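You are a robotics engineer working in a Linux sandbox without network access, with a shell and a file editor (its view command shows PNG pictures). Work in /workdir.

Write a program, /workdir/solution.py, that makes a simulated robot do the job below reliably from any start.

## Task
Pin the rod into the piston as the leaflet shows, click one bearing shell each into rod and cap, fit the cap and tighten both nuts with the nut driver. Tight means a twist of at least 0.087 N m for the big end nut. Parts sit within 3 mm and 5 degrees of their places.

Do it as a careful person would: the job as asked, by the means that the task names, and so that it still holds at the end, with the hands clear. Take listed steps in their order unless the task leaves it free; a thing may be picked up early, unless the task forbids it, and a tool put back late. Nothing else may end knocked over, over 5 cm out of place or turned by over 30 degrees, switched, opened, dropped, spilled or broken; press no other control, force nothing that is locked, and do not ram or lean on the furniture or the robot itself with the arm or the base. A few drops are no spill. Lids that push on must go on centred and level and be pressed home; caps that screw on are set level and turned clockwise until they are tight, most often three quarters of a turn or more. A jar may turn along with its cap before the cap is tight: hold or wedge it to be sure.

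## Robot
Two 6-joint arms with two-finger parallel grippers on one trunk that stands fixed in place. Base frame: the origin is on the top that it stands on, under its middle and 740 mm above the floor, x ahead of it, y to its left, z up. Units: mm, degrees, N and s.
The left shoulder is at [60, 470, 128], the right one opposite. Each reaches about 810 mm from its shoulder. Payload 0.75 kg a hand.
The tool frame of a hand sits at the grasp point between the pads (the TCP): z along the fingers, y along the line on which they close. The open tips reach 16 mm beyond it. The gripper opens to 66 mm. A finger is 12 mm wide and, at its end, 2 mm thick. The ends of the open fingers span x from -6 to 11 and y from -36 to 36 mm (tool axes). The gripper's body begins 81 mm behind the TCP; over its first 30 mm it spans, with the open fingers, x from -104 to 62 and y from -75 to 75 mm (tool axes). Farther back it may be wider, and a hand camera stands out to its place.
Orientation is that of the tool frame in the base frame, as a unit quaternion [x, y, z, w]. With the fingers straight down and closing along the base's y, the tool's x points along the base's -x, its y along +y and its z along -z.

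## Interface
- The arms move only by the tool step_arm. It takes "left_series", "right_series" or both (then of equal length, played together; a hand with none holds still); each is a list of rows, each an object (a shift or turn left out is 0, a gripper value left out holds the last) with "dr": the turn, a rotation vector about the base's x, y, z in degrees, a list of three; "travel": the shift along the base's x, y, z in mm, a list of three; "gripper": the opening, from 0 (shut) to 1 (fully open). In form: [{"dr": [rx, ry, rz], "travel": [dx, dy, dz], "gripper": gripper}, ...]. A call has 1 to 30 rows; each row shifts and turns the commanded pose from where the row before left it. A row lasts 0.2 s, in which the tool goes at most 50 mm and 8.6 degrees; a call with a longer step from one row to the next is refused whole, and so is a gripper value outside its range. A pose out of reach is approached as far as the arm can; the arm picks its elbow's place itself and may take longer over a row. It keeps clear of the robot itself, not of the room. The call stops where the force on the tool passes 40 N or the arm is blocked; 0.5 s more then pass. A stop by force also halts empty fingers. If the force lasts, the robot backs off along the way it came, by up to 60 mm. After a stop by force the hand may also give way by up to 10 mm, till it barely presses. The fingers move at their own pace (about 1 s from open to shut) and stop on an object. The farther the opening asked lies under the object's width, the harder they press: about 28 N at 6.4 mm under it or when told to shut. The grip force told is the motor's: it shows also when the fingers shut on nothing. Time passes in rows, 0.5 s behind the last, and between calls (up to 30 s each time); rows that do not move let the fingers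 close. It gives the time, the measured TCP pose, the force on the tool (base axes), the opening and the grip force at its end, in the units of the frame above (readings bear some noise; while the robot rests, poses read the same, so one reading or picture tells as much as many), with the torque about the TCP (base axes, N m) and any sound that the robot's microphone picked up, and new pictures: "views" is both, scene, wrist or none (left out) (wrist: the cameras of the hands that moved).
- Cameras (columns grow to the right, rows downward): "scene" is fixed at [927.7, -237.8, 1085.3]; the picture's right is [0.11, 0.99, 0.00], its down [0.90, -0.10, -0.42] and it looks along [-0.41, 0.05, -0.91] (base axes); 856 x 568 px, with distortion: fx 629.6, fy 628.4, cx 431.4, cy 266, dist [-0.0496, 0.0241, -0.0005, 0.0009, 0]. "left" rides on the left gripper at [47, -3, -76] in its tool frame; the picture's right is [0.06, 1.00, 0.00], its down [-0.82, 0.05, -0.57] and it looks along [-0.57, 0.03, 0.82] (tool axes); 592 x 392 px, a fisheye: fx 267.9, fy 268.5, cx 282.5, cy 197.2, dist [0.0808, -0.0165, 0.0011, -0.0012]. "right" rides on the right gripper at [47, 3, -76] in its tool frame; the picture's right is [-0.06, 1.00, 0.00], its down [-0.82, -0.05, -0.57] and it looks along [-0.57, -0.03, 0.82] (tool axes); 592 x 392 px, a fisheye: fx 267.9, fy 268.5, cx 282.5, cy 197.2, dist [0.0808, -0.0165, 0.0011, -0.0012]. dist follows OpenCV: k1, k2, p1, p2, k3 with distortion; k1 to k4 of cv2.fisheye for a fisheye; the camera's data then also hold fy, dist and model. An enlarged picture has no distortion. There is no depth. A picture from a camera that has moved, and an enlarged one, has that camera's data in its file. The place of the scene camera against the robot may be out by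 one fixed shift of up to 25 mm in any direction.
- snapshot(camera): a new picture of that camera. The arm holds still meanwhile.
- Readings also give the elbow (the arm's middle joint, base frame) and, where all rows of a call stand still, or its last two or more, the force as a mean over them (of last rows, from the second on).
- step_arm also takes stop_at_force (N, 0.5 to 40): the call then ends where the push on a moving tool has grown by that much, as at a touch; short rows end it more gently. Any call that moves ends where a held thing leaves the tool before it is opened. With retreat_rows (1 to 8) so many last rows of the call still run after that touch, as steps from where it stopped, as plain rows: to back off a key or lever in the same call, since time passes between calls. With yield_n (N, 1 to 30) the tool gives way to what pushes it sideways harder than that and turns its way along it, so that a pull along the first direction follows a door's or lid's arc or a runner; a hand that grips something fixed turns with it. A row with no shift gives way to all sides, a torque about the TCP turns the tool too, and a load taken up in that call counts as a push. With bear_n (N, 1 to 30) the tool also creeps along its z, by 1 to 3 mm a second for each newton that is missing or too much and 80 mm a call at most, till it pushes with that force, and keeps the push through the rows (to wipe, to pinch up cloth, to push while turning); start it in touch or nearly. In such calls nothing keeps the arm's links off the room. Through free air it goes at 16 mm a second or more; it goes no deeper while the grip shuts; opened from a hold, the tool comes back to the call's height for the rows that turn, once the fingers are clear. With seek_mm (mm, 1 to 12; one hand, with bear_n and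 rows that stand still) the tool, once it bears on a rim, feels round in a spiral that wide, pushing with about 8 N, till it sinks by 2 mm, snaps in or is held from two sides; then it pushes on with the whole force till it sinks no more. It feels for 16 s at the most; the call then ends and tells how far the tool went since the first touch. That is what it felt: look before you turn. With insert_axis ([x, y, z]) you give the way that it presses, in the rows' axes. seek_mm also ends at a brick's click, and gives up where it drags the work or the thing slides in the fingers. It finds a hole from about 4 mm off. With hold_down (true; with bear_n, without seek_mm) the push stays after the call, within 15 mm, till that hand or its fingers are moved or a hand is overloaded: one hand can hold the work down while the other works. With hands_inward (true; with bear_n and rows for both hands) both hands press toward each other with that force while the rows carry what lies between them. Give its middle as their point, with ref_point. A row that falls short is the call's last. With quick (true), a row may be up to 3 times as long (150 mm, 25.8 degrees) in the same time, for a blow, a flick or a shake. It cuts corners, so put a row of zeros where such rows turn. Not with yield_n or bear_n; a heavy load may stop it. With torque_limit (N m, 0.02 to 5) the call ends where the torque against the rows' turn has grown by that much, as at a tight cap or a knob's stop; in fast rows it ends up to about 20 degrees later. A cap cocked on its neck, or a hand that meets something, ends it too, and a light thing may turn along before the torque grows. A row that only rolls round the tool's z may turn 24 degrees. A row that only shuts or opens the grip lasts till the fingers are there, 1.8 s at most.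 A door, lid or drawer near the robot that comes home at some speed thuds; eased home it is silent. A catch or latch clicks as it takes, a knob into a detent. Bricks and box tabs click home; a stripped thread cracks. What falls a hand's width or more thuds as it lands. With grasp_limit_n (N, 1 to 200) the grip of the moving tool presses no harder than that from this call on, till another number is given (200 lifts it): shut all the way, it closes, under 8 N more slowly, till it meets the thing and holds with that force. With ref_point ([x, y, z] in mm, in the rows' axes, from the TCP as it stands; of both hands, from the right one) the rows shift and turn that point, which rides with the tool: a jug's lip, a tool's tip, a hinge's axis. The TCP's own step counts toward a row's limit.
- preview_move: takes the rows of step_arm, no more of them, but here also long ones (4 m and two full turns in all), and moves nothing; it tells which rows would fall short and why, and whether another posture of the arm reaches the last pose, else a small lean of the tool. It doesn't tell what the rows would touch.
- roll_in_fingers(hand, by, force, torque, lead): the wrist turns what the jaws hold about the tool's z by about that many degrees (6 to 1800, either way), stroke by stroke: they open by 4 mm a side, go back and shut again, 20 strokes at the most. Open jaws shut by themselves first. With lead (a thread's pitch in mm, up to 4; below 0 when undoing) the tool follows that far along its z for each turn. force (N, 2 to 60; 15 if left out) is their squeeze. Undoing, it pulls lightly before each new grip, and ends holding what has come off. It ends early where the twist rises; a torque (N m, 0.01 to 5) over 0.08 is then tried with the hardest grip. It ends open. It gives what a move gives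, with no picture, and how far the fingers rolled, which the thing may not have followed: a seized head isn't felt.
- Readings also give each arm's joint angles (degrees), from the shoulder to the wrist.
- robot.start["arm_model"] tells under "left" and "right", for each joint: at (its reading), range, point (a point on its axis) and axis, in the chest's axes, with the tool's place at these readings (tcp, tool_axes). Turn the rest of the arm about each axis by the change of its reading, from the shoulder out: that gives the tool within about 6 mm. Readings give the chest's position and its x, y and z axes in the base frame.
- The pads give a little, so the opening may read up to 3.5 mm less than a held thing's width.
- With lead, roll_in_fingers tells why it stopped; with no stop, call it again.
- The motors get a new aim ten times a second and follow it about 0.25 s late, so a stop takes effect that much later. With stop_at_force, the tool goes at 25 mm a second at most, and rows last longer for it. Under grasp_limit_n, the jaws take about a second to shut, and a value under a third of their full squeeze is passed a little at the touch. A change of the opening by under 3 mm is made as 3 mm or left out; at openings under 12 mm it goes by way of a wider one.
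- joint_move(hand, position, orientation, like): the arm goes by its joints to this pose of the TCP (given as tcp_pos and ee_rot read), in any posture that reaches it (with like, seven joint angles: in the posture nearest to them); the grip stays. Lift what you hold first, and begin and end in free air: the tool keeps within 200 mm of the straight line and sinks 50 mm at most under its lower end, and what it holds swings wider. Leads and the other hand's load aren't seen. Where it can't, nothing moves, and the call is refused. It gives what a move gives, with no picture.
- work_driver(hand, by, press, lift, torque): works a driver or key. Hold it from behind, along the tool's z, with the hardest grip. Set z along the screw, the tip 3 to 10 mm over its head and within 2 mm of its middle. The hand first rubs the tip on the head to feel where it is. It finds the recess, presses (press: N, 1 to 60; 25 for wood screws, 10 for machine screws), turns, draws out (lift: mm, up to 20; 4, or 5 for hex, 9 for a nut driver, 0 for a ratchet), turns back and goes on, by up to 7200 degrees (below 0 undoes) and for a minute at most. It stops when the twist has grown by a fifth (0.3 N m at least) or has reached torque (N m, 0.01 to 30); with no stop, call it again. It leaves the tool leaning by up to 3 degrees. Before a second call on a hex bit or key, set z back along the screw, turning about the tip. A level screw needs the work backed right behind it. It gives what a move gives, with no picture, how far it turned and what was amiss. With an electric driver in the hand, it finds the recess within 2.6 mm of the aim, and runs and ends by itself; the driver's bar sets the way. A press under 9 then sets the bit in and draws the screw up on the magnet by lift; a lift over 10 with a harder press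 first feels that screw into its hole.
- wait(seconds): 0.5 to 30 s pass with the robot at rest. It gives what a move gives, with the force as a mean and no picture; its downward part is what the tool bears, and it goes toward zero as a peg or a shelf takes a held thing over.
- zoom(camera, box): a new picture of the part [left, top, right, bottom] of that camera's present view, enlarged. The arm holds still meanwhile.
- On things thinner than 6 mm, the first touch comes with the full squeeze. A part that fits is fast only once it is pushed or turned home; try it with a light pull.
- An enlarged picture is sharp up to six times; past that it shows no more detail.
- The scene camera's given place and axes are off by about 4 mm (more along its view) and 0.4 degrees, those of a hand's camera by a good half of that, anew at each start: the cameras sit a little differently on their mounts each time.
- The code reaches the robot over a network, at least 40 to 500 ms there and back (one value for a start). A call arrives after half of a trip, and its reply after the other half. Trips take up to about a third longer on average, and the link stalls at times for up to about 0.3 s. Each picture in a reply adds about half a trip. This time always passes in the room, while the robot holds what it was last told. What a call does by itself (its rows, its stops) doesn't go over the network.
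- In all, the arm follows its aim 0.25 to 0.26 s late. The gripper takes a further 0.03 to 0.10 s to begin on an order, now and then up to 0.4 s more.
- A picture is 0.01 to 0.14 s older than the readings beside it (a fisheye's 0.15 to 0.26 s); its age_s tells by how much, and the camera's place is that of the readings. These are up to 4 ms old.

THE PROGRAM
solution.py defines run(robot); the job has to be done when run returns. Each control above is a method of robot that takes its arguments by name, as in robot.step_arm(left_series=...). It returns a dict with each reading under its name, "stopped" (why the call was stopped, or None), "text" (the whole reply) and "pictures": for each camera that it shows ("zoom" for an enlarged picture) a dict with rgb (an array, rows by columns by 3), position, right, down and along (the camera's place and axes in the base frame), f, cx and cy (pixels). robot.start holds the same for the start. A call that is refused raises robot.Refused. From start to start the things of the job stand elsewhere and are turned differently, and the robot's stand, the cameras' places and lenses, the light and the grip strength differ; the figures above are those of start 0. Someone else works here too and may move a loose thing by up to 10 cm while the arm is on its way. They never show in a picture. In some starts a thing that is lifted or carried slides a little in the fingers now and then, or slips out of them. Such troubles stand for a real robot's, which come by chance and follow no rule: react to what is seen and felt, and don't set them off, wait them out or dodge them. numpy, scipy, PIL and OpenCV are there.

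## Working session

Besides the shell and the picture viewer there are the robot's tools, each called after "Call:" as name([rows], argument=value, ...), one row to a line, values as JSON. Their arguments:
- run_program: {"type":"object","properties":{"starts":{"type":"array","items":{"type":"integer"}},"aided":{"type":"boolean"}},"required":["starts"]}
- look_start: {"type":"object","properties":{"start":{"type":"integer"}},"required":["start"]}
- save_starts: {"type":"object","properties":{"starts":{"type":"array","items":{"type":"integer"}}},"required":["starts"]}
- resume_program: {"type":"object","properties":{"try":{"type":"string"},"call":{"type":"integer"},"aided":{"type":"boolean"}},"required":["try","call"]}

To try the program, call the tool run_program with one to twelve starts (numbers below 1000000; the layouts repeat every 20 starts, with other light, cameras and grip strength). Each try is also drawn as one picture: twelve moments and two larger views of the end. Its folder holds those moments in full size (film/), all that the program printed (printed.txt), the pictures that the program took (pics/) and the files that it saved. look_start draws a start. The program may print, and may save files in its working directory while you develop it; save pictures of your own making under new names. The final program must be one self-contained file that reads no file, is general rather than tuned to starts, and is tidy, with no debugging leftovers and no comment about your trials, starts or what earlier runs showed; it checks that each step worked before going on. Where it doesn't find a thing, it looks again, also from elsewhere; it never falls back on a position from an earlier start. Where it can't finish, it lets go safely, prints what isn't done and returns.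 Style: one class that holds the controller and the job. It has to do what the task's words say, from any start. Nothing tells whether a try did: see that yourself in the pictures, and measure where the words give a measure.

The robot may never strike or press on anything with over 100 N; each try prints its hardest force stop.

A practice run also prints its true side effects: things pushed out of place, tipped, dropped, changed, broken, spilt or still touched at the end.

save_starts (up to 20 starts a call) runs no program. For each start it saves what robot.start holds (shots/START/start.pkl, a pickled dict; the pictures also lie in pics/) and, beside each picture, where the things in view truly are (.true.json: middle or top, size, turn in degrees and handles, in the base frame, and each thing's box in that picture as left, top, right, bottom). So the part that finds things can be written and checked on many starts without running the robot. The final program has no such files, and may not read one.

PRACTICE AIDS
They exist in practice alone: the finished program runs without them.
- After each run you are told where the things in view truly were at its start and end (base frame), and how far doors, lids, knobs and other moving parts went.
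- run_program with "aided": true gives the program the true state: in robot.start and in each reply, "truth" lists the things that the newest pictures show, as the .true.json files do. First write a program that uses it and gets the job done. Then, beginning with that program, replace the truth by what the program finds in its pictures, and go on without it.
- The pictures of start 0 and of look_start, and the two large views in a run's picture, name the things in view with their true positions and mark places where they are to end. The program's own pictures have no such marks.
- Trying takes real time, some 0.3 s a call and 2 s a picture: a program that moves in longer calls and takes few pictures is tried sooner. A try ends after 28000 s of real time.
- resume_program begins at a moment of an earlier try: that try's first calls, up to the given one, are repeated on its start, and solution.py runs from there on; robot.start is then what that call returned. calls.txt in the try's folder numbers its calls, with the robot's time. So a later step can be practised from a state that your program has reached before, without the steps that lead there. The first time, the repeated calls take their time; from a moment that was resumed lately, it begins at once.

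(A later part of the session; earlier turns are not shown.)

```bash
cd /workdir; sed -n 288,580p src/e_job.py
```

```text
        """Takes in what a fit found out about its free things."""
        rows = np.concatenate([self.twist_rows(name) for name in result.poses])
        prior = rows @ self.doubt @ rows.T
        gain = np.linalg.solve(prior, rows @ self.doubt).T
        self.doubt = self.doubt - gain @ (prior - result.covariance) @ gain.T
        self.doubt = (self.doubt + self.doubt.T) / 2
        step = {name: (gain @ result.twists)[slot] for name, slot in self.slots.items()}
        for name in set(step) & set(self.things):
            self.things[name].pose = self.things[name].pose @ pose(*step[name].reshape(2, 3))
        for side, arm in self.arms.items():
            arm.base = arm.base @ pose(*step[side + " base"].reshape(2, 3))
            arm.offsets, arm.rest = arm.offsets + step[side + " joints"], arm.rest + step[side + " rest"]
            self.things[side].pose = self.true_pose(side, arm.posture)

    def put(self, name, T, doubt, parent=None):
        """Notes that a thing has this pose on its parent, or in the world."""
        self.things[name] = Record(pose=T, parent=parent, shape=self.models[name].shape if name in self.models else None)
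        slot = self.slots[name]
        self.doubt[slot], self.doubt[:, slot] = 0, 0
        self.doubt[slot, slot] = doubt

    def unsettle(self, name, doubt):
        """Notes that a thing may have shifted."""
        self.doubt[self.slots[name], self.slots[name]] += doubt

    def jolt(self, shift, turn):
        """Notes that the board may have slid, which moves both arms and the scene camera in its frame."""
        rows = np.zeros((len(self.doubt), 6))
        rows[self.slots["scene camera"]] = carried(self.where("scene camera"))
        for side, arm in self.arms.items():
            rows[self.slots[side + " base"]] = carried(arm.base)
        self.doubt += rows @ spread((shift, shift, 0), (0, 0, turn)) @ rows.T

    def rattle(self, name, place, doubt, kept):
        """Notes that a thing may have shifted within its play round a place, or that place turned by half a turn."""
        T = self.things[name].pose
        place = place @ spin(2, 180 * (T[:3, 0] @ place[:3, 0] < 0))
        self.things[name].pose = place @ pose(*kept * twist_of(inv(place) @ T).reshape(2, 3))
        self.forget(name, kept, doubt)

    # ------------------------------------------------------------ looking

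    def find_board(self, view):
        """Searches the whole scene picture for the board."""
        camera, before = camera_pose(view.picture), self.things.get("scene camera")
        things = {name: self.things[name] for name in ("board", *HOMES) if name == "board" or not before}
        found = []
        for board, _ in search_plane(view.picture, camera, things["board"].shape, np.eye(4), np.arange(280, 700, 10),
                                     np.arange(-240, 241, 10), np.arange(-75, 76, 3), 3, 4):
            things["scene camera"] = Record(pose=inv(board) @ camera, parent=None, shape=None)
            C = carried(things["scene camera"].pose)
            found.append(fit([view], things, ["scene camera"], C @ spread(12, (0.4, 0.4, 2)) @ C.T + spread(1, 0.3), set(things)))
        best = max(found, key=lambda result: result.score)
        self.check(best.match["board"][0] > 0.4, "the parts board is not to be seen")
        slide = flattened(best.poses["scene camera"] @ inv(before.pose if before else camera))
        for side, arm in self.arms.items():
            arm.base = slide @ arm.base
            self.things[side].pose = self.true_pose(side, arm.posture)
        if before:
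            before.pose = slide @ before.pose
        else:
            self.put("scene camera", best.poses["scene camera"], 4 * best.covariance)

    def follow_board(self):
        """Learns from the scene camera how far the board has slid."""
        view = self.view("scene")
        self.jolt(5, 1)
        result = self.match([view], (), ("board",), 3)
        if result.share < 0.55:
            self.find_board(view)
            result = self.match([view], (), ("board",), 3)
        self.learn(result)
        self.recognise([self.view("scene", box_points(np.array([(-90, 90, -170, 170, 0, 160)]), 999))], (), least=0.5)

    def find_leaflet(self, view):
        """Finds the leaflet, which stands where the elbows pass."""
        things = {name: self.things[name] for name in ("board", "scene camera")}
        found, C, shape = [], carried(LEAFLET_LEAN), self.models["leaflet"].shape
        for T, _ in search_plane(view.picture, self.where("scene camera"), shape, LEAFLET_LEAN, np.arange(-500, -180, 8),
                                 np.arange(-300, 301, 8), np.arange(-40, 41, 2), 2, 6):
            things["leaflet"] = Record(pose=T, parent=None, shape=shape)
            found.append(fit([view], things, ["leaflet"], C @ spread((6, 6, 0.5), (0.1, 0.1, 1.5)) @ C.T, {"leaflet"}))
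        T = max(found, key=lambda result: result.score).poses["leaflet"]
        self.things["leaflet"] = Record(pose=inv(self.where("scene camera")) @ T, parent="scene camera", shape=shape)

    def nut_spots(self, view, known):
        """The places where a view shows brass, the clearest first, but not that of the known nuts."""
        camera = self.where(view.carrier)
        spots = [(score, place) for ground in (BOARD_TOP, 0) for score, place in brass_spots(view.picture, camera, ground + 5)
                 if ground_at(place) == ground]
        taken, places = [self.where(name)[:3, 3] for name in known], []
        for _, place in sorted(spots, key=lambda spot: -spot[0]):
            if all(norm(np.cross(unit(place - camera[:3, 3]), other - place)) > 22 for other in taken + places):
                places.append(place - 5 * Z)
        return places

    def spot_nuts(self, view):
        """Notes roughly where the nuts lie that are not known yet."""
        missing = [name for name in NUTS if name not in self.things]
        for name, place in zip(missing, missing and self.nut_spots(view, set(NUTS) - set(missing))):
            self.put(name, pose(place), spread((3, 3, 0.1), (0.1, 0.1, 15)))

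    def find_mount(self, side, picture):
        """Learns from the hand's own fingers where its camera sits."""
        camera = side + " camera"
        things = {side: Record(pose=np.eye(4), parent=None, shape=finger_lines(self.arms[side].gap)),
                  camera: self.things[camera]}
        slot = self.slots[camera]
        result = fit([Record(picture=picture, carrier=camera, mount=np.eye(4))], things, [camera],
                     self.doubt[slot, slot], {side}, tries=100)
        if result.match[side][0] > 0.7:
            self.learn(result)
            self.unsettle(camera, spread(0.12, 0.02))

    def pause(self):
        """Lets the arms come to rest, since pictures are older than the readings."""
        self.take_in(self.robot.wait(seconds=0.5))

    def view(self, camera, points=None):
        """A new picture of a camera, enlarged on these points of the world."""
        lens = self.lenses[camera]
        if points is None:
            picture = self.robot.snapshot(camera=camera)["pictures"][camera]
            picture = straightened(picture) if camera == "scene" else picture
        else:
            size = np.array(lens["rgb"].shape[1::-1])
            pixels = project(lens, apply(inv(self.where(camera + " camera")), points)).clip(0, size)
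            half = np.maximum(np.ptp(pixels, axis=0).max() / 2 + 6, size / 12 if camera == "scene" else 55)
            half = np.minimum(half, size / 2 if camera == "scene" else 170)
            middle = ((pixels.min(0) + pixels.max(0)) / 2).clip(half, size - half)
            box = np.r_[middle - half, middle + half].round().astype(int).tolist()
            picture = self.robot.zoom(camera=camera, box=box)["pictures"]["zoom"]
        return Record(picture=picture, carrier=camera + " camera", mount=np.eye(4))

    def body(self, name):
        return bundled(box_points(self.models[name].boxes, 9), 0.0)

    def corners(self, name):
        return apply(self.where(name), box_points(self.models[name].boxes, 999))

    def match(self, views, names, marks, seeds):
        """Fits the named things, and the cameras to the marks; the share tells how well the worst of them shows."""
        seen = [*names, *(view.carrier for view in views)]
        free = list(dict.fromkeys(link for name in seen for link in lineage(self.things, name)))
        rows = np.concatenate([self.twist_rows(name) for name in free])
        prior, best = rows @ self.doubt @ rows.T, None
        for seed in range(seeds):
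            result = fit(views, self.things, free, prior, {*names, *marks}, seed)
            best = result if best is None or result.score > best.score else best
            met = np.array([best.match.get(name, (0, 0)) for name in names or marks])
            best.share = met[:, 0].min() if names else met[:, 1].sum() / max(sum(met[:, 1] / met[:, 0].clip(0.01)), 1)
            if best.share > 0.75:
                break
        return best

    def recognise(self, views, names, marks=("board",), least=0.6):
        """Learns from the views if the named things all show as they should; returns those that do not."""
        for name in set(map(self.root, names)):
            self.unsettle(name, spread(0.06, 0.06))
        result = self.match(views, names, marks, 6)
        if result.share > least:
            self.learn(result)
        return [name for name in names if result.match.get(name, (0, 0))[0] <= least]

    def rediscover(self, views, name, poses, doubt, parent=None, least=0.66):
        """Tries these poses for a thing, and takes the best if it shows as it should."""
        things, known, found = dict(self.things), self.doubt.copy(), []
        for T in poses:
            self.put(name, T, doubt(T), parent)
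            found.append((self.match(views, [name], ("board",), 1), T))
        found = [(result, T) for result, T in found if result.share > least and result.match[name][1] > 30]
        if found:
            result, T = max(found, key=lambda pair: pair[0].share * np.sqrt(pair[0].match[name][1]))
            self.put(name, T, doubt(T), parent)
            self.learn(result)
            self.unsettle(name, doubt(T) / 4)
        else:
            self.things, self.doubt = things, known
        return bool(found)

    def find_in_hand(self, name):
        """Looks for a thing that has slid or turned between the pads."""
        side, held = self.things[name].parent, self.things[name].pose
        tool, corners = self.things[side].pose, apply(held, box_points(self.models[name].boxes, 999))
        reach = min(np.ptp(corners, axis=0).max() / 2.5, 20)
        box = np.array([corners.min(0) - reach, corners.max(0) + reach]).clip((-45, -35, -15), (45, 35, 45))
        view = self.view(side, apply(tool, box_points(box.T.reshape(1, 6), 99)))
        plane, slides = pose(PAD - 4 * Z, (90, 0, 0)), np.linspace(-reach, reach, 41)
        found = search_plane(view.picture, inv(plane) @ self.things[side + " camera"].pose, self.models[name].shape,
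                             inv(plane) @ held, slides, slides, np.arange(-60, 61, 3), 2, 12,
                             [(self.things[side].shape, inv(plane))])
        sunk = [pose(-share * reach * tool[2, :3] * [1, 0, 1]) @ held for share in (0, 0.25, 0.5)]
        return self.rediscover([view], name, sunk + [plane @ T for T, _ in found], lambda T: between_pads(T, 2), side)

    def look(self, cameras, names, points=None, marks=("board",), turned=()):
        """Takes enlarged pictures of the named things and learns where they are; tells whether they were there.

        Those that are also named as turned are six-sided, and may be turned any way about their z.
        """
        self.pause()
        points = np.concatenate([self.corners(name) for name in names]) if points is None else points
        views = [self.view(camera, points) for camera in cameras]
        self.find_turns(views, names, marks, turned)
        astray = self.recognise(views, names, marks)
        if not astray:
            return True
        camera = views[0].carrier
        expected = {name: inv(self.where(camera)) @ self.where(name) for name in names}
        self.follow_board()
        for name in set(map(self.root, astray)):
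            if self.things[name].parent in SIDES:
                self.find_in_hand(name)
            else:
                self.unsettle(name, spread(1.2, 1.5))
        for name, T in expected.items():
            self.check(self.near(name, self.where(camera) @ T, 12, 12), f"the {name} has moved")
        self.find_turns(views, names, marks, turned)
        return not self.recognise(views, names, marks)

    def find_turns(self, views, names, marks, turned):
        """Gives each six-sided thing that may have turned about its z the turn that suits the views best."""
        for name in turned:
            thing, scores = self.things[name], []
            poses = thing.pose @ WITHIN_SIXTH
            self.unsettle(name, spread(0, (0, 0, 4)))
            for T in poses:
                thing.pose = T
                scores.append(self.match(views, names, marks, 1).score)
            thing.pose = poses[np.argmax(scores)]

    def search(self, view, name, place, reach):
        """Looks in a view for a part that rests on the board or the table within reach of a place."""
        camera, shape, step = self.where(view.carrier), self.models[name].shape, reach / 22
        xs, ys = place[:2, None] + np.arange(-22, 23) * step
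        tolerance = int(np.clip(round(0.5 * step * view.picture["f"] / norm(camera[:3, 3] - place)), 1, 6))
        last, found = self.where(name) if name in self.things else np.eye(4), []
        for ground in {ground_at((x, y)) for x in xs[::11] for y in ys[::11]}:
            for rest, period in RESTS[name.split()[0]]:
                size = np.linalg.norm(apply(rest, shape.points)[:, :2], axis=1).max()
                yaws = np.arange(-period / 2, period / 2, np.clip(np.degrees(step / size), 3, 10))
                yaws += turn_of(flattened(last @ inv(rest)))[2]
                found += [(score, T) for T, score in search_plane(view.picture, camera, shape, pose(ground * Z) @ rest, xs, ys, yaws, tolerance, 4)
                          if ground_at(apply(T @ inv(rest), 0 * Z)) == ground]
        poses = [T for _, T in sorted(found, key=lambda pair: -pair[0])[:10]]
        flat = spread((step + 0.7, step + 0.7, 0.2), (0.3, 0.3, 5))
        return self.rediscover([view], name, poses, functools.partial(in_world, flat), least=0.7)

    def guess_poses(self, view, name, place):
        """The few poses, turned any way, at which a part near a place suits a view best; their depth is unsure."""
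        camera, last, found = self.where(view.carrier), self.where(name), []
        known = [(thing.shape, self.where(other)) for other, thing in self.things.items()
                 if thing.shape is not None and name not in lineage(self.things, other)]
        doubt = spread(3, 5) + block_diag(144 * np.outer(*[unit(camera[:3, 3] - place)] * 2), np.zeros((3, 3)))
        for T in search_space(view.picture, camera, self.models[name].shape, place, 85, 30, known):
            self.put(name, T, in_world(doubt, T))
            result = self.match([view], [name], ("board",), 1)
            if result.share > 0.52:
                T = min(result.poses[name] @ HALVES, key=lambda T: norm(turn_of(inv(last) @ T)))
                found.append((result.share * np.sqrt(result.match[name][1]), T))
        self.put(name, last, spread(1, 1))
        return [T for _, T in sorted(found, key=lambda pair: -pair[0])[:4]]

    # ------------------------------------------------------------ moving

    def play(self, side, commands, gaps=(), **options):
        """Sends commanded postures as rows, some with a new gap; returns the last reply, early if a call was stopped."""
        arm, rows, gaps = self.arms[side], [], dict(gaps)
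        for k, T in enumerate(tool_pose(side, np.array(commands))):
            travel, turn = T[:3, 3] - arm.command[:3, 3], turn_of(T @ inv(arm.command))
            count = int(max(norm(travel) / 48, norm(turn) / 8.3) / (3 if options.get("quick") else 1)) + 1
            travel, turn = np.round(travel / count, 1), np.round(turn / count, 2)
            still = norm(travel) < 0.15 and norm(turn) < 0.025
            rows += [{} if still else {"travel": travel.tolist(), "dr": turn.tolist()} for _ in range(count)]
            if gaps.get(k) is not None:
                rows[-count]["gripper"] = float(np.clip(gaps[k] / 66, 0, 1))
            if not still:
                arm.command = pose(arm.command[:3, 3] + count * travel, turn_of(pose(turn=count * turn) @ arm.command))
        for part in np.array_split(rows, -(-len(rows) // 30)):
            reply = self.take_in(self.robot.step_arm(**{side + "_series": list(part)}, **options))
            if reply["stopped"]:
                arm.command = tool_pose(side, arm.posture)
                break
        return reply

    def holding(self, side, posture):
        """The command that just holds the arm and its load in a posture."""
        command = posture - sag(posture) + self.arms[side].bias
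        for name, (weight, height) in LOADS.items():
            if self.holder(name) == side:
                middle = apply(inv(self.things[side].pose) @ self.where(name), height * Z)
                command += give(side, posture, weight * tool_pose(side, posture)[2, :3], middle)
        return command
```

```bash
cd /workdir; cat src/f_steps.py
```

```text
    # ------------------------------------------------------------ taking and handing on

    def grip_costs(self, side, name, grip, places, way):
        """How awkward each grip is with the thing at each of the places, and shifted along its way from there."""
        poses = (np.array(places)[:, None] @ grip.poses).reshape(-1, 4, 4)
        cost = np.tile(grip.costs, len(places))
        for T, gap, want, weight in ((poses, grip.gap, 3, 1), (backed(poses, 40), grip.gap, 7, 0.6),
                                     *((pose(shift) @ poses, grip.width, 5, 0.6) for shift in way)):
            near = cost < 60
            cost[near] += weight * self.strain(side, T[near], round(gap), [name], want)
            cost[~near] += 20
        return cost.reshape(len(places), -1)

    def grasp(self, side, name, grip, T, sink=0):
        """Comes up to a thing, looks at it and shuts the fingers on it, after they have sunk by so much onto the ground.

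        T is the tool's pose in the thing's frame.
        """
        self.travel(side, backed(self.where(name) @ T, 40), gap=grip.gap)
        if not self.holder(name):
            self.orient(side)
        self.expect(name, self.look([side], [name]) or self.look([side, "scene"], [name]))
        self.arms[side].grip = grip
        self.move(side, backed(self.where(name) @ T, 16))
        self.look([side], [name])
        goal = self.where(name) @ T
        if grip.gap - grip.width < 10:
            self.settle(side, backed(goal, 11), goal[:3, 2], 0.8)
            self.move(side, backed(goal, 6))
        reached = self.settle(side, goal, goal[:3, 2], 0.8) < 3
        if sink:
            self.move(side, pose(-sink * Z) @ goal, 0 * Z)
        if not reached or not max(grip.width - 4.3, 0.45 * grip.width) < self.fingers(side, 0) < grip.width + 2:
            self.arms[side].snags.append(self.posture(side, goal))
            self.unsettle(name, spread(1.5, 2))
            raise Unfinished(f"the fingers missed the {name}")
        pads = pose(PAD - grip.depth * Z)
        slip = twist_of(inv(goal @ pads) @ self.things[side].pose @ pads) * [1, 0, 1, 0.5, 1, 0]
        held = inv(T @ pads @ pose(*slip.reshape(2, 3)) @ inv(pads))
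        self.put(name, held, between_pads(held), side)
        self.reweigh(side)

    def expect(self, name, seen):
        """Breaks a step off if a thing was not seen where it should be."""
        if not seen:
            self.miss_thing(name, "is not where it should be")

    def reweigh(self, side):
        """Notes that the arm will sag differently now that it has taken or left a thing."""
        arm = self.arms[side]
        arm.friction_doubt = arm.friction_doubt + FRICTION_DOUBT

    def loosened(self, name):
        """Notes that a held thing may have shifted between the pads."""
        self.unsettle(name, between_pads(self.things[name].pose))

    def let_go(self, name, doubt, place=None, parent=None):
        """Lets go of a thing, which stays where it is or settles at a place on its new parent."""
        side = self.holder(name)
        if place is None:
            place = inv(self.where(parent)) @ self.where(name)
        self.put(name, place, doubt, parent)
        self.draw_back(side)

    def draw_back(self, side):
        """Opens the fingers and backs away along them."""
        self.bear(side)
        self.fingers(side, self.arms[side].grip.gap)
        self.arms[side].grip = None
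        self.reweigh(side)
        self.move(side, backed(self.things[side].pose, 35))

    def tool_for(self, name, T):
        """The pose of the tool that brings a held thing to this pose."""
        return T @ inv(self.where(name)) @ self.things[self.holder(name)].pose

    def hand_over(self, name, aim):
        """Passes a thing in the air to the other hand, which takes it by a grip that suits the aim."""
        giver, dice, lean = self.holder(name), np.random.default_rng(0), self.handling[name].lean
        taker, grip, held = aim.side, aim.grip, inv(self.things[name].pose)
        costs = aim.costs + clash(self.arms[giver].grip, held[None], grip, grip.poses)[0]
        first, tilt, second = dice.uniform(0, (360, lean, 360), (20000, 3)).T
        places = spin(2, first) @ spin(1, tilt) @ spin(2, second)
        places[:, :3, 3] = dice.uniform((300, -200, 140), (580, 200, 480), (len(places), 3))
        places = self.arms[giver].base @ places
        places = places[joint_room(self.posture(giver, places @ held)) > 5]
        room = clearance(places, self.body(name), self.surroundings(giver, [taker]), 40)
        own, choices = short_of(room, 40, 6) + places[:, 2, 3] / 100 + short_of(places[:, 0, 3], -130, 40), []
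        for k in np.argsort(costs)[:30]:
            if choices and costs[k] + 4 > min(choice[0] for choice in choices):
                break
            ends = [(giver, places @ held), (taker, places @ grip.poses[k]), (taker, backed(places @ grip.poses[k], 40))]
            postures = np.array([self.posture(side, T) for side, T in ends])
            cost = short_of(joint_room(postures), 25, 10).sum(0) + self.effort(giver, ends[0][1], self.arms[giver].posture)
            cost += self.effort(taker, ends[1][1], aim.postures[k]) / 2 + own
            good = np.argsort(cost)[:150]
            cost = costs[k] + cost[good] + sum(self.strain(side, T[good], 66, [name], 20) for side, T in ends)
            choices += [(c + self.crowding(taker, *postures[:, n]), k, places[n]) for c, n in sorted(zip(cost, good))[:10]]
        _, k, place = min(choices, key=lambda choice: choice[0])
        self.travel(giver, place @ held, margin=25)
        self.bear(giver)
        self.grasp(taker, name, grip, grip.poses[k])
        self.draw_back(giver)
        self.park(giver)
        self.expect(name, self.look([taker], [name]) or self.look([taker, "scene"], [name]))

    def crowding(self, side, others, *postures):
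        """How near an arm in these postures comes to the other arm in its posture, the two hands apart."""
        arm, boxes = self.arms[side], self.arm_boxes(OTHER[side], others)
        room = np.minimum(arm_clearance(side, np.array(postures) + arm.offsets, arm.base, obstacles(boxes), 40),
                          clearance(self.true_pose(side, np.array(postures)), hand_body(66), obstacles(boxes[:2]), 40))
        return short_of(room, 40, 10).sum()

    def free_spots(self, name, rest):
        """Poses in which a held thing could be put down on the board, and how awkward each is."""
        side, dice = self.holder(name), np.random.default_rng(0)
        held = only(self.arms[side].grip, inv(self.things[name].pose)[None], [0.0])
        spots = spin(2, dice.uniform(0, 360, 40000)) @ rest
        spots[:, :3, 3] += dice.uniform((-130, -300, BOARD_TOP), (70, 300, BOARD_TOP), (len(spots), 3))
        spots = spots[joint_room(self.posture(side, spots @ held.poses[0])) > 6]
        body = bundled(box_points(self.models[name].boxes, 18), 0.0)
        cost = short_of(clearance(spots, body, self.surroundings(side, (OTHER[side], "ground")), 20), 20, 4)
        spots, cost = spots[cost < 8][:1500], cost[cost < 8][:1500]
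        cost += self.grip_costs(side, name, held, spots, [25 * Z])[:, 0]
        cost += self.effort(side, spots @ held.poses[0], self.arms[side].posture)
        good = np.argsort(cost)[:500]
        return spots[good], cost[good]

    def put_down(self, name, spot, rest):
        """Lowers a held thing onto the board and lets go of it."""
        side = self.holder(name)
        self.travel(side, self.tool_for(name, pose(25 * Z) @ spot))
        if name not in self.lost:
            self.look([side], [name])
        for height in (7, -1):
            self.advance(name, pose(height * Z) @ spot, -Z)
        place = flattened(self.where(name) @ inv(rest)) @ pose(BOARD_TOP * Z) @ rest
        self.let_go(name, in_world(spread((1, 1, 0.3), (0.3, 0.3, 2)), spot), place)

    def lay_aside(self, name):
        """Puts a held thing on a free spot of the board, turned as it is."""
        rest = pose(turn=turn_of(self.where(name)))
        rest[2, 3] = -apply(rest, box_points(self.models[name].boxes, 999))[:, 2].min()
        spots = self.free_spots(name, rest)[0]
        self.check(len(spots), f"there is no place to lay the {name} down")
        self.put_down(name, spots[0], rest)

    def stand(self, name, rest, aims):
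        """Puts a held thing on the board where it is easy to take again by the grip of one of the aims."""
        spots, cost = self.free_spots(name, rest)
        retaking = []
        for aim in aims:
            costs = aim.costs + grounded(aim.grip, rest)
            few = np.argsort(costs)[:8]
            grip = only(aim.grip, aim.grip.poses[few], aim.costs[few])
            retaking.append(self.grip_costs(aim.side, name, grip, spots, [25 * Z]) + (aim.side != self.holder(name))
                            + self.effort(aim.side, spots[:, None] @ grip.poses, aim.postures[few]))
        cost += np.concatenate(retaking, 1).min(1)
        self.check(len(cost) and cost.min() < 90, f"there is no place to stand the {name}")
        self.put_down(name, spots[cost.argmin()], rest)

    def lift(self, name, way):
        """Lifts a thing that the fingers have just taken by these shifts, and sees how they hold it."""
        side = self.holder(name)
        start = self.things[side].pose
        self.move(side, pose(5 * unit(way[0])) @ start, 0 * Z)
        for shift in way:
            self.glide(side, pose(shift) @ start, 14)
        self.loosened(name)
        self.expect(name, self.look([side], [name]) or self.look([side, "scene"], [name]))

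    def pull_free(self, name):
        """Lifts a held part gently off what it is in or on; one that is caught there is left there."""
        side = self.holder(name)
        for _ in range(12):
            if clearance(self.where(name)[None], self.body(name), self.surroundings(side, [OTHER[side]]), 8) >= 8:
                return
            if self.advance(name, pose(5 * Z) @ self.where(name), Z) > 3.7:
                self.let_go(name, spread(1, 1))
                return self.lost.add(name)

    def effort(self, side, poses, postures):
        """How far an arm has to go from poses to postures, as a cost; a wrist that must swing round counts the most."""
        moves = self.posture(side, poses.reshape(-1, 4, 4)).reshape(*poses.shape[:-2], 6) - postures
        return np.linalg.norm(moves * LEVERS, axis=-1) / 500 + short_of(150, np.abs(moves).max(-1), 30)

    def endings(self, name, kinds, places, before):
        """Aims: for each hand and kind of grip, what it costs at least to bring a thing to one of the places, and how."""
        out = []
        for side, grip in kinds:
            costs = self.grip_costs(side, name, grip, places, before)
            best = costs.argmin(0)
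            out.append(Record(side=side, grip=grip, costs=costs.min(0), best=best,
                              postures=self.posture(side, np.array(places)[best] @ grip.poses)))
        return out

    def regrips(self, name, side, grip, aims):
        """The ways from a hand's grip to the grips of the aims, by a rest on the board or from hand to hand."""
        rests = self.handling[name].rests
        for rest in rests:
            retaking = min((aim.costs + grounded(aim.grip, rest)).min() for aim in aims)
            yield Record(costs=grounded(grip, rest) + retaking + 12, go=functools.partial(self.stand, name, rest, aims))
        for aim in aims:
            few = np.argsort(aim.costs)[:40]
            few = few[aim.costs[few] < LIMIT]
            if not rests and aim.side != side and len(few):
                yield Record(costs=(aim.costs[few] + clash(grip, grip.poses, aim.grip, aim.grip.poses[few])).min(1) + 7,
                             go=functools.partial(self.hand_over, name, aim))

    def relayed(self, name, aims):
        """Aims that are one change of grip away from the given ones."""
        out = []
        for side, grip in itertools.product(SIDES, self.handling[name].relays):
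            ways = [way.costs for way in self.regrips(name, side, grip, aims)]
            if ways:
                out.append(Record(side=side, grip=grip, costs=grip.costs + np.min(ways, 0),
                                  postures=np.tile(PARKING[side], (len(grip.poses), 1))))
        return out

    def choose(self, name, lift, places, before):
        """The easiest way to get a thing to one of the places: which hand takes it how, and what comes next.

        The shifts of lift lead it off its place, those of before off the new one.
        """
        how, holder, here = self.handling[name], self.holder(name), self.where(name)
        aims = self.endings(name, itertools.product(SIDES, how.finals), places, before)
        if holder:
            relays = [(holder, only(self.arms[holder].grip, inv(self.things[name].pose)[None], np.zeros(1)))]
            direct = self.endings(name, relays * relays[0][1].final, places, before)
        else:
            relays, direct = itertools.product(SIDES, how.relays), aims

        def taking(side, grip):
            return np.zeros(1) if holder else self.grip_costs(side, name, grip, [here], lift)[0]

        plans = [Record(side=aim.side, grip=aim.grip, go=None, best=aim.best, costs=aim.costs + taking(aim.side, aim.grip)
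                        + self.effort(aim.side, here @ aim.grip.poses, aim.postures)) for aim in direct]
        starts = []
        for side, grip in relays:
            costs = taking(side, grip)
            few = np.argsort(costs)[:40]
            few = few[costs[few] < LIMIT]
            starts += [(side, only(grip, grip.poses[few], costs[few]))] * bool(len(few))
        for depth, enough in enumerate((7, 22)):
            if starts and not any(plan.costs.min() < enough for plan in plans):
                aims = self.relayed(name, aims) if depth else aims
                plans += [Record(side=side, grip=grip, go=way.go, costs=grip.costs + way.costs)
                          for side, grip in starts for way in self.regrips(name, side, grip, aims) if aims]
        plan = min(plans, key=lambda plan: plan.costs.min(), default=None)
        return plan if plan and plan.costs.min() < LIMIT else None

    def fetch(self, name, lift, places, before):
        """Gets a thing into a hand that can bring it to one of the places; returns the hand and the place's number."""
        for _ in range(7):
            self.locate(name)
            if self.on_ground(name):
                lift = [25 * Z]
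            plan = self.choose(name, lift, places, before)
            if self.eases(name, plan, places, before):
                continue
            self.check(plan, f"no hand can bring the {name} to its place")
            k = plan.costs.argmin()
            self.park(OTHER[plan.side])
            if not self.holder(name):
                self.grasp(plan.side, name, plan.grip, plan.grip.poses[k])
                self.lift(name, lift)
            if plan.go is None:
                return plan.side, plan.best[k]
            plan.go()
        raise Unfinished(f"the {name} does not come to lie right in a hand")

    def eases(self, name, plan, places, before):
        """Moves a part for which there is no good plan, if that can be done with more ease; tells whether so."""
        limit = plan.costs.min() - 12 if plan else LIMIT
        if self.holder(name):
            if not plan:
                self.lay_aside(name)
            return not plan
        if name in NUTS:
            return self.on_ground(name) and limit > 14 and self.shift_nut(name, places, before, limit)
        return (not plan or self.on_ground(name) and limit > 20) and self.take_askew(name, limit - 8 * bool(plan))

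    def on_ground(self, name):
        """Whether a part lies on the bare board or table."""
        corners = self.corners(name)
        return not self.holder(name) and not self.at_home(name) and corners[:, 2].min() < ground_at(corners.mean(0)) + 6

    def sift(self, side, name, gap, angles, poses_for, costs_of):
        """Improves random rows of angles for a grip in a tight place; returns the least cost, the hand and that row."""
        dice = np.random.default_rng(0)
        room = joint_room(self.posture(side, poses_for(angles)), JOINT_ENDS)
        angles = angles[np.argsort(room < 0, kind="stable")[:2500]]
        for jitter in (6, 3, 1.5, 0):
            poses = poses_for(angles)
            cost = costs_of(angles) + sum(self.strain(side, T, gap, [name], 3, 400, JOINT_ENDS)
                                          for T in (pose(2 * Z) @ poses, backed(poses, 40)))
            angles = np.repeat(angles[np.argsort(cost)[:20]], 40, 0) + dice.normal(0, jitter, (800, 4)) * [1, 1, 1, 0]
        return cost.min(), side, angles[:1]

    def shift_nut(self, name, places, before, limit):
        """Moves a nut from a tight place to an open one, if a slanted grip costs less than the limit; tells whether so."""
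        dice, here, middle, gap = np.random.default_rng(0), self.where(name), self.corners(name).mean(0), 17
        place = np.r_[middle[:2], ground_at(middle)]
        angles = np.c_[dice.uniform((0, 0, -28), (360, 62, 28), (40000, 3)), dice.choice((0, 180), 40000)]
        cost, side, angles = min(self.sift(side, name, gap, angles, functools.partial(slanted_poses, place, gap),
                                           lambda rows: short_of(15, np.abs(rows[:, 2]), 5)) for side in SIDES)
        if cost < limit:
            self.park(OTHER[side])
            grip = Record(width=11.5, gap=gap, depth=1.5, final=False)
            self.grasp(side, name, grip, inv(here) @ slanted_poses(place, gap, angles)[0], sink=2.5)
            self.lost.add(name)
            self.glide(side, backed(self.things[side].pose, 30), 8, 0 * Z)
            aims = self.endings(name, itertools.product(SIDES, self.handling[name].finals), places, before)
            self.stand(name, pose(-place) @ here, aims + self.relayed(name, aims))
        return cost < limit

    def skewed_grip(self, side, name, grip):
        """The cost of the best grip of a kind that is turned off its usual poses, the hand, the grip and its pose when shut."""
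        dice, here, gap = np.random.default_rng(0), self.where(name), min(grip.gap + 12, 66)
        own = obstacles([(here, self.models[name].boxes)])

        def poses_for(angles):
            return skewed_poses(here @ grip.poses[angles[:, 3].astype(int)], grip.depth, angles)

        def costs_of(angles):
            poses = poses_for(angles)
            return (np.square(angles[:, :3] / (12, 45, 6)).sum(1) + short_of(clearance(poses, hand_body(gap), own, 3), 3, 0.8)
                    + self.strain(side, pose(25 * Z) @ poses, round(grip.width), [name], 3, 400, JOINT_ENDS))

        angles = np.c_[dice.normal(0, (20, 50, 6), (40000, 3)), dice.integers(len(grip.poses), size=40000)]
        cost, side, angles = self.sift(side, name, gap, angles, poses_for, costs_of)
        grip, shut = Record(**dict(vars(grip), gap=gap, final=False)), inv(here) @ poses_for(angles * [0, 1, 0, 1])[0]
        return Record(cost=cost + grip.costs.min(), side=side, grip=grip, open=inv(here) @ poses_for(angles)[0], shut=shut)

    def take_askew(self, name, limit):
        """Takes a part with the fingers askew, so that it turns square to them as they shut, if that costs under the limit."""
        kinds = [grip for grip in self.handling[name].relays if grip.width > 5]
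        best = min((self.skewed_grip(side, name, grip) for side in SIDES for grip in kinds), key=lambda choice: choice.cost)
        if best.cost < limit:
            self.park(OTHER[best.side])
            self.grasp(best.side, name, best.grip, best.open)
            self.put(name, inv(best.shut), between_pads(inv(best.shut), 2.5), best.side)
            self.lift(name, [25 * Z])
        return best.cost < limit

    def locate(self, name):
        """Finds a part that is not where it was, or whose place is known only roughly."""
        if name not in self.lost:
            return
        if self.holder(name) and not self.find_in_hand(name):
            self.lay_aside(name)
        found = (self.holder(name) or name in self.things and not self.on_ground(name) and self.look_under(name)
                 or any(self.inspect(name, place) or name not in NUTS and k < 5 and self.inspect_leaning(name, place)
                        for k, place in enumerate(apart(self.likely_places(name), 8))))
        if not found:
            raise Missing(f"the {name} is not to be found")
        self.lost.discard(name)

    def look_under(self, name):
        """Looks for a part where it was last, a little higher, and in what it may have sunk into from there."""
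        corners = self.corners(name)
        lasts = self.where(name) @ (WITHIN_SIXTH if name == "driver" else spin(2, [0]))
        drops = np.arange(-10, min(corners[:, 2].min(), 65), 5)
        corners = np.r_[corners + 18 * Z, corners - (drops[-1] + 10) * Z]
        side = self.look_over(corners.mean(0), 110)
        views = [self.view(camera, corners) for camera in (side, "scene") if camera]
        return self.rediscover(views, name, [pose(-drop * Z) @ T for drop in drops for T in lasts],
                               functools.partial(in_world, spread((1.5, 1.5, 2.5), 3)), least=0.68)

    def inspect(self, name, place):
        """Looks from close by for a part that lies near a place."""
        distance, reach, size = (80, 16, 30) if name in NUTS else (140, 85, 125)
        place = np.r_[place[:2], ground_at(place)]
        box = place + box_points(np.array([(-size, size, -size, size, 0, size / 2)]), 999)
        cameras = filter(None, (self.look_over(place + 5 * Z, distance), "scene"))
        return any(self.search(self.view(camera, box), name, place, reach) for camera in cameras)

    def inspect_leaning(self, name, place):
        """Looks for a part that leans on something near a place: first from above, then for its depth from a hand."""
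        for side in SIDES:
            self.park(side)
        place, last = np.r_[place[:2], ground_at(place)], self.where(name)
        box = place + box_points(np.array([(-130, 130, -130, 130, 0, 120)]), 999)
        guesses = self.guess_poses(self.view("scene", box), name, place)
        if not guesses:
            return False
        ray = unit(self.where("scene camera")[:3, 3] - place)
        self.put(name, pose(15 * ray) @ guesses[0], spread(1, 1))
        corners = np.r_[self.corners(name) - 35 * ray, self.corners(name) + 35 * ray]
        side = self.look_over(corners.mean(0), 150)
        views = [self.view(camera, corners) for camera in (side, "scene") if camera]
        self.put(name, last, spread(1, 1))
        poses = [pose(shift * ray) @ T for T in guesses for shift in range(-24, 61, 12)]
        return bool(side) and self.rediscover(views, name, poses, functools.partial(in_world, spread(4.5, 5)), least=0.68)

    def likely_places(self, name):
        """Where a part may lie: under where it was, where the scene camera shows something, and then all over the table."""
        if name in self.things:
            yield self.corners(name).mean(0)
        for side in SIDES:
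            self.park(side)
        view, others = self.view("scene"), [other for other in PARTS if other != name and other in self.things]
        if name in NUTS:
            yield from self.nut_spots(view, set(others) & set(NUTS))[:3]
        else:
            known = [*map(self.corners, others), *self.backdrop.parts]
            yield from [place for _, place in changed_spots(view.picture, self.backdrop.picture, self.where("scene camera"), known)[:4]]
        for y, x in itertools.product((-85, 85, -255, 255, -425, 425), (-40, 120, -200)):
            if name in NUTS:
                side = self.look_over(np.array([x, y, BOARD_TOP + 5]), 190)
                yield from self.nut_spots(self.view(side), set(others) & set(NUTS))[:2] if side else ()
            else:
                yield np.array([x, y, 0])

    def sits(self, name, places, shift, turn):
        """Whether a part that no hand holds lies so near one of these places."""
        self.locate(name)
        return not self.holder(name) and self.near(name, places, shift, turn)

    def attach(self, name, parent):
        """Notes that a part which has been found by itself sits on another."""
        if self.things[name].parent != parent:
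            self.put(name, inv(self.where(parent)) @ self.where(name), spread(0.5, 1), parent)

    def bring(self, name, T, way, points, tolerance=0.5):
        """Settles a held thing at a pose, so that these points of it lie true across the way."""
        return self.settle(self.holder(name), self.tool_for(name, T), way, tolerance, apply(self.things[name].pose, points))

    def advance(self, name, T, way, force=0):
        """Moves a held thing straight on to a pose; returns how far it stayed behind along the way."""
        self.move(self.holder(name), self.tool_for(name, T), force * way)
        return (T - self.where(name))[:3, 3] @ way

    def feed(self, name, places, way, forces):
        """Moves a held thing on through these poses, pushing harder where it sticks; tells whether it came through."""
        forces = list(forces)
        for T in places:
            while self.advance(name, T, way, forces[0]) > 1.9:
                del forces[0]
                if not forces:
                    return False
        return True

    def handier(self, costs, poses):
        """The hand and the pose that cost least, given the costs of the poses for each hand; parks the other hand."""
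        side = min(SIDES, key=lambda side: costs[side].min() + 2 * (norm(self.arms[side].posture - PARKING[side]) < 5))
        self.park(OTHER[side])
        return side, poses[costs[side].argmin()]

    def point_at(self, name, point, tilts):
        """Brings the shut fingertips of the handier arm over a point of a thing; returns the arm and its pose on the thing."""
        poses = pokes(apply(self.where(name), point), -Z, tilts, range(0, 360, 15)).poses
        side, T = self.handier({side: self.strain(side, pose(4 * Z) @ poses, 0, want=4)
                                + self.strain(side, pose(25 * Z) @ poses, 0, want=12) for side in SIDES}, poses)
        self.travel(side, pose(25 * Z) @ T, gap=0)
        return side, inv(self.where(name)) @ T
```

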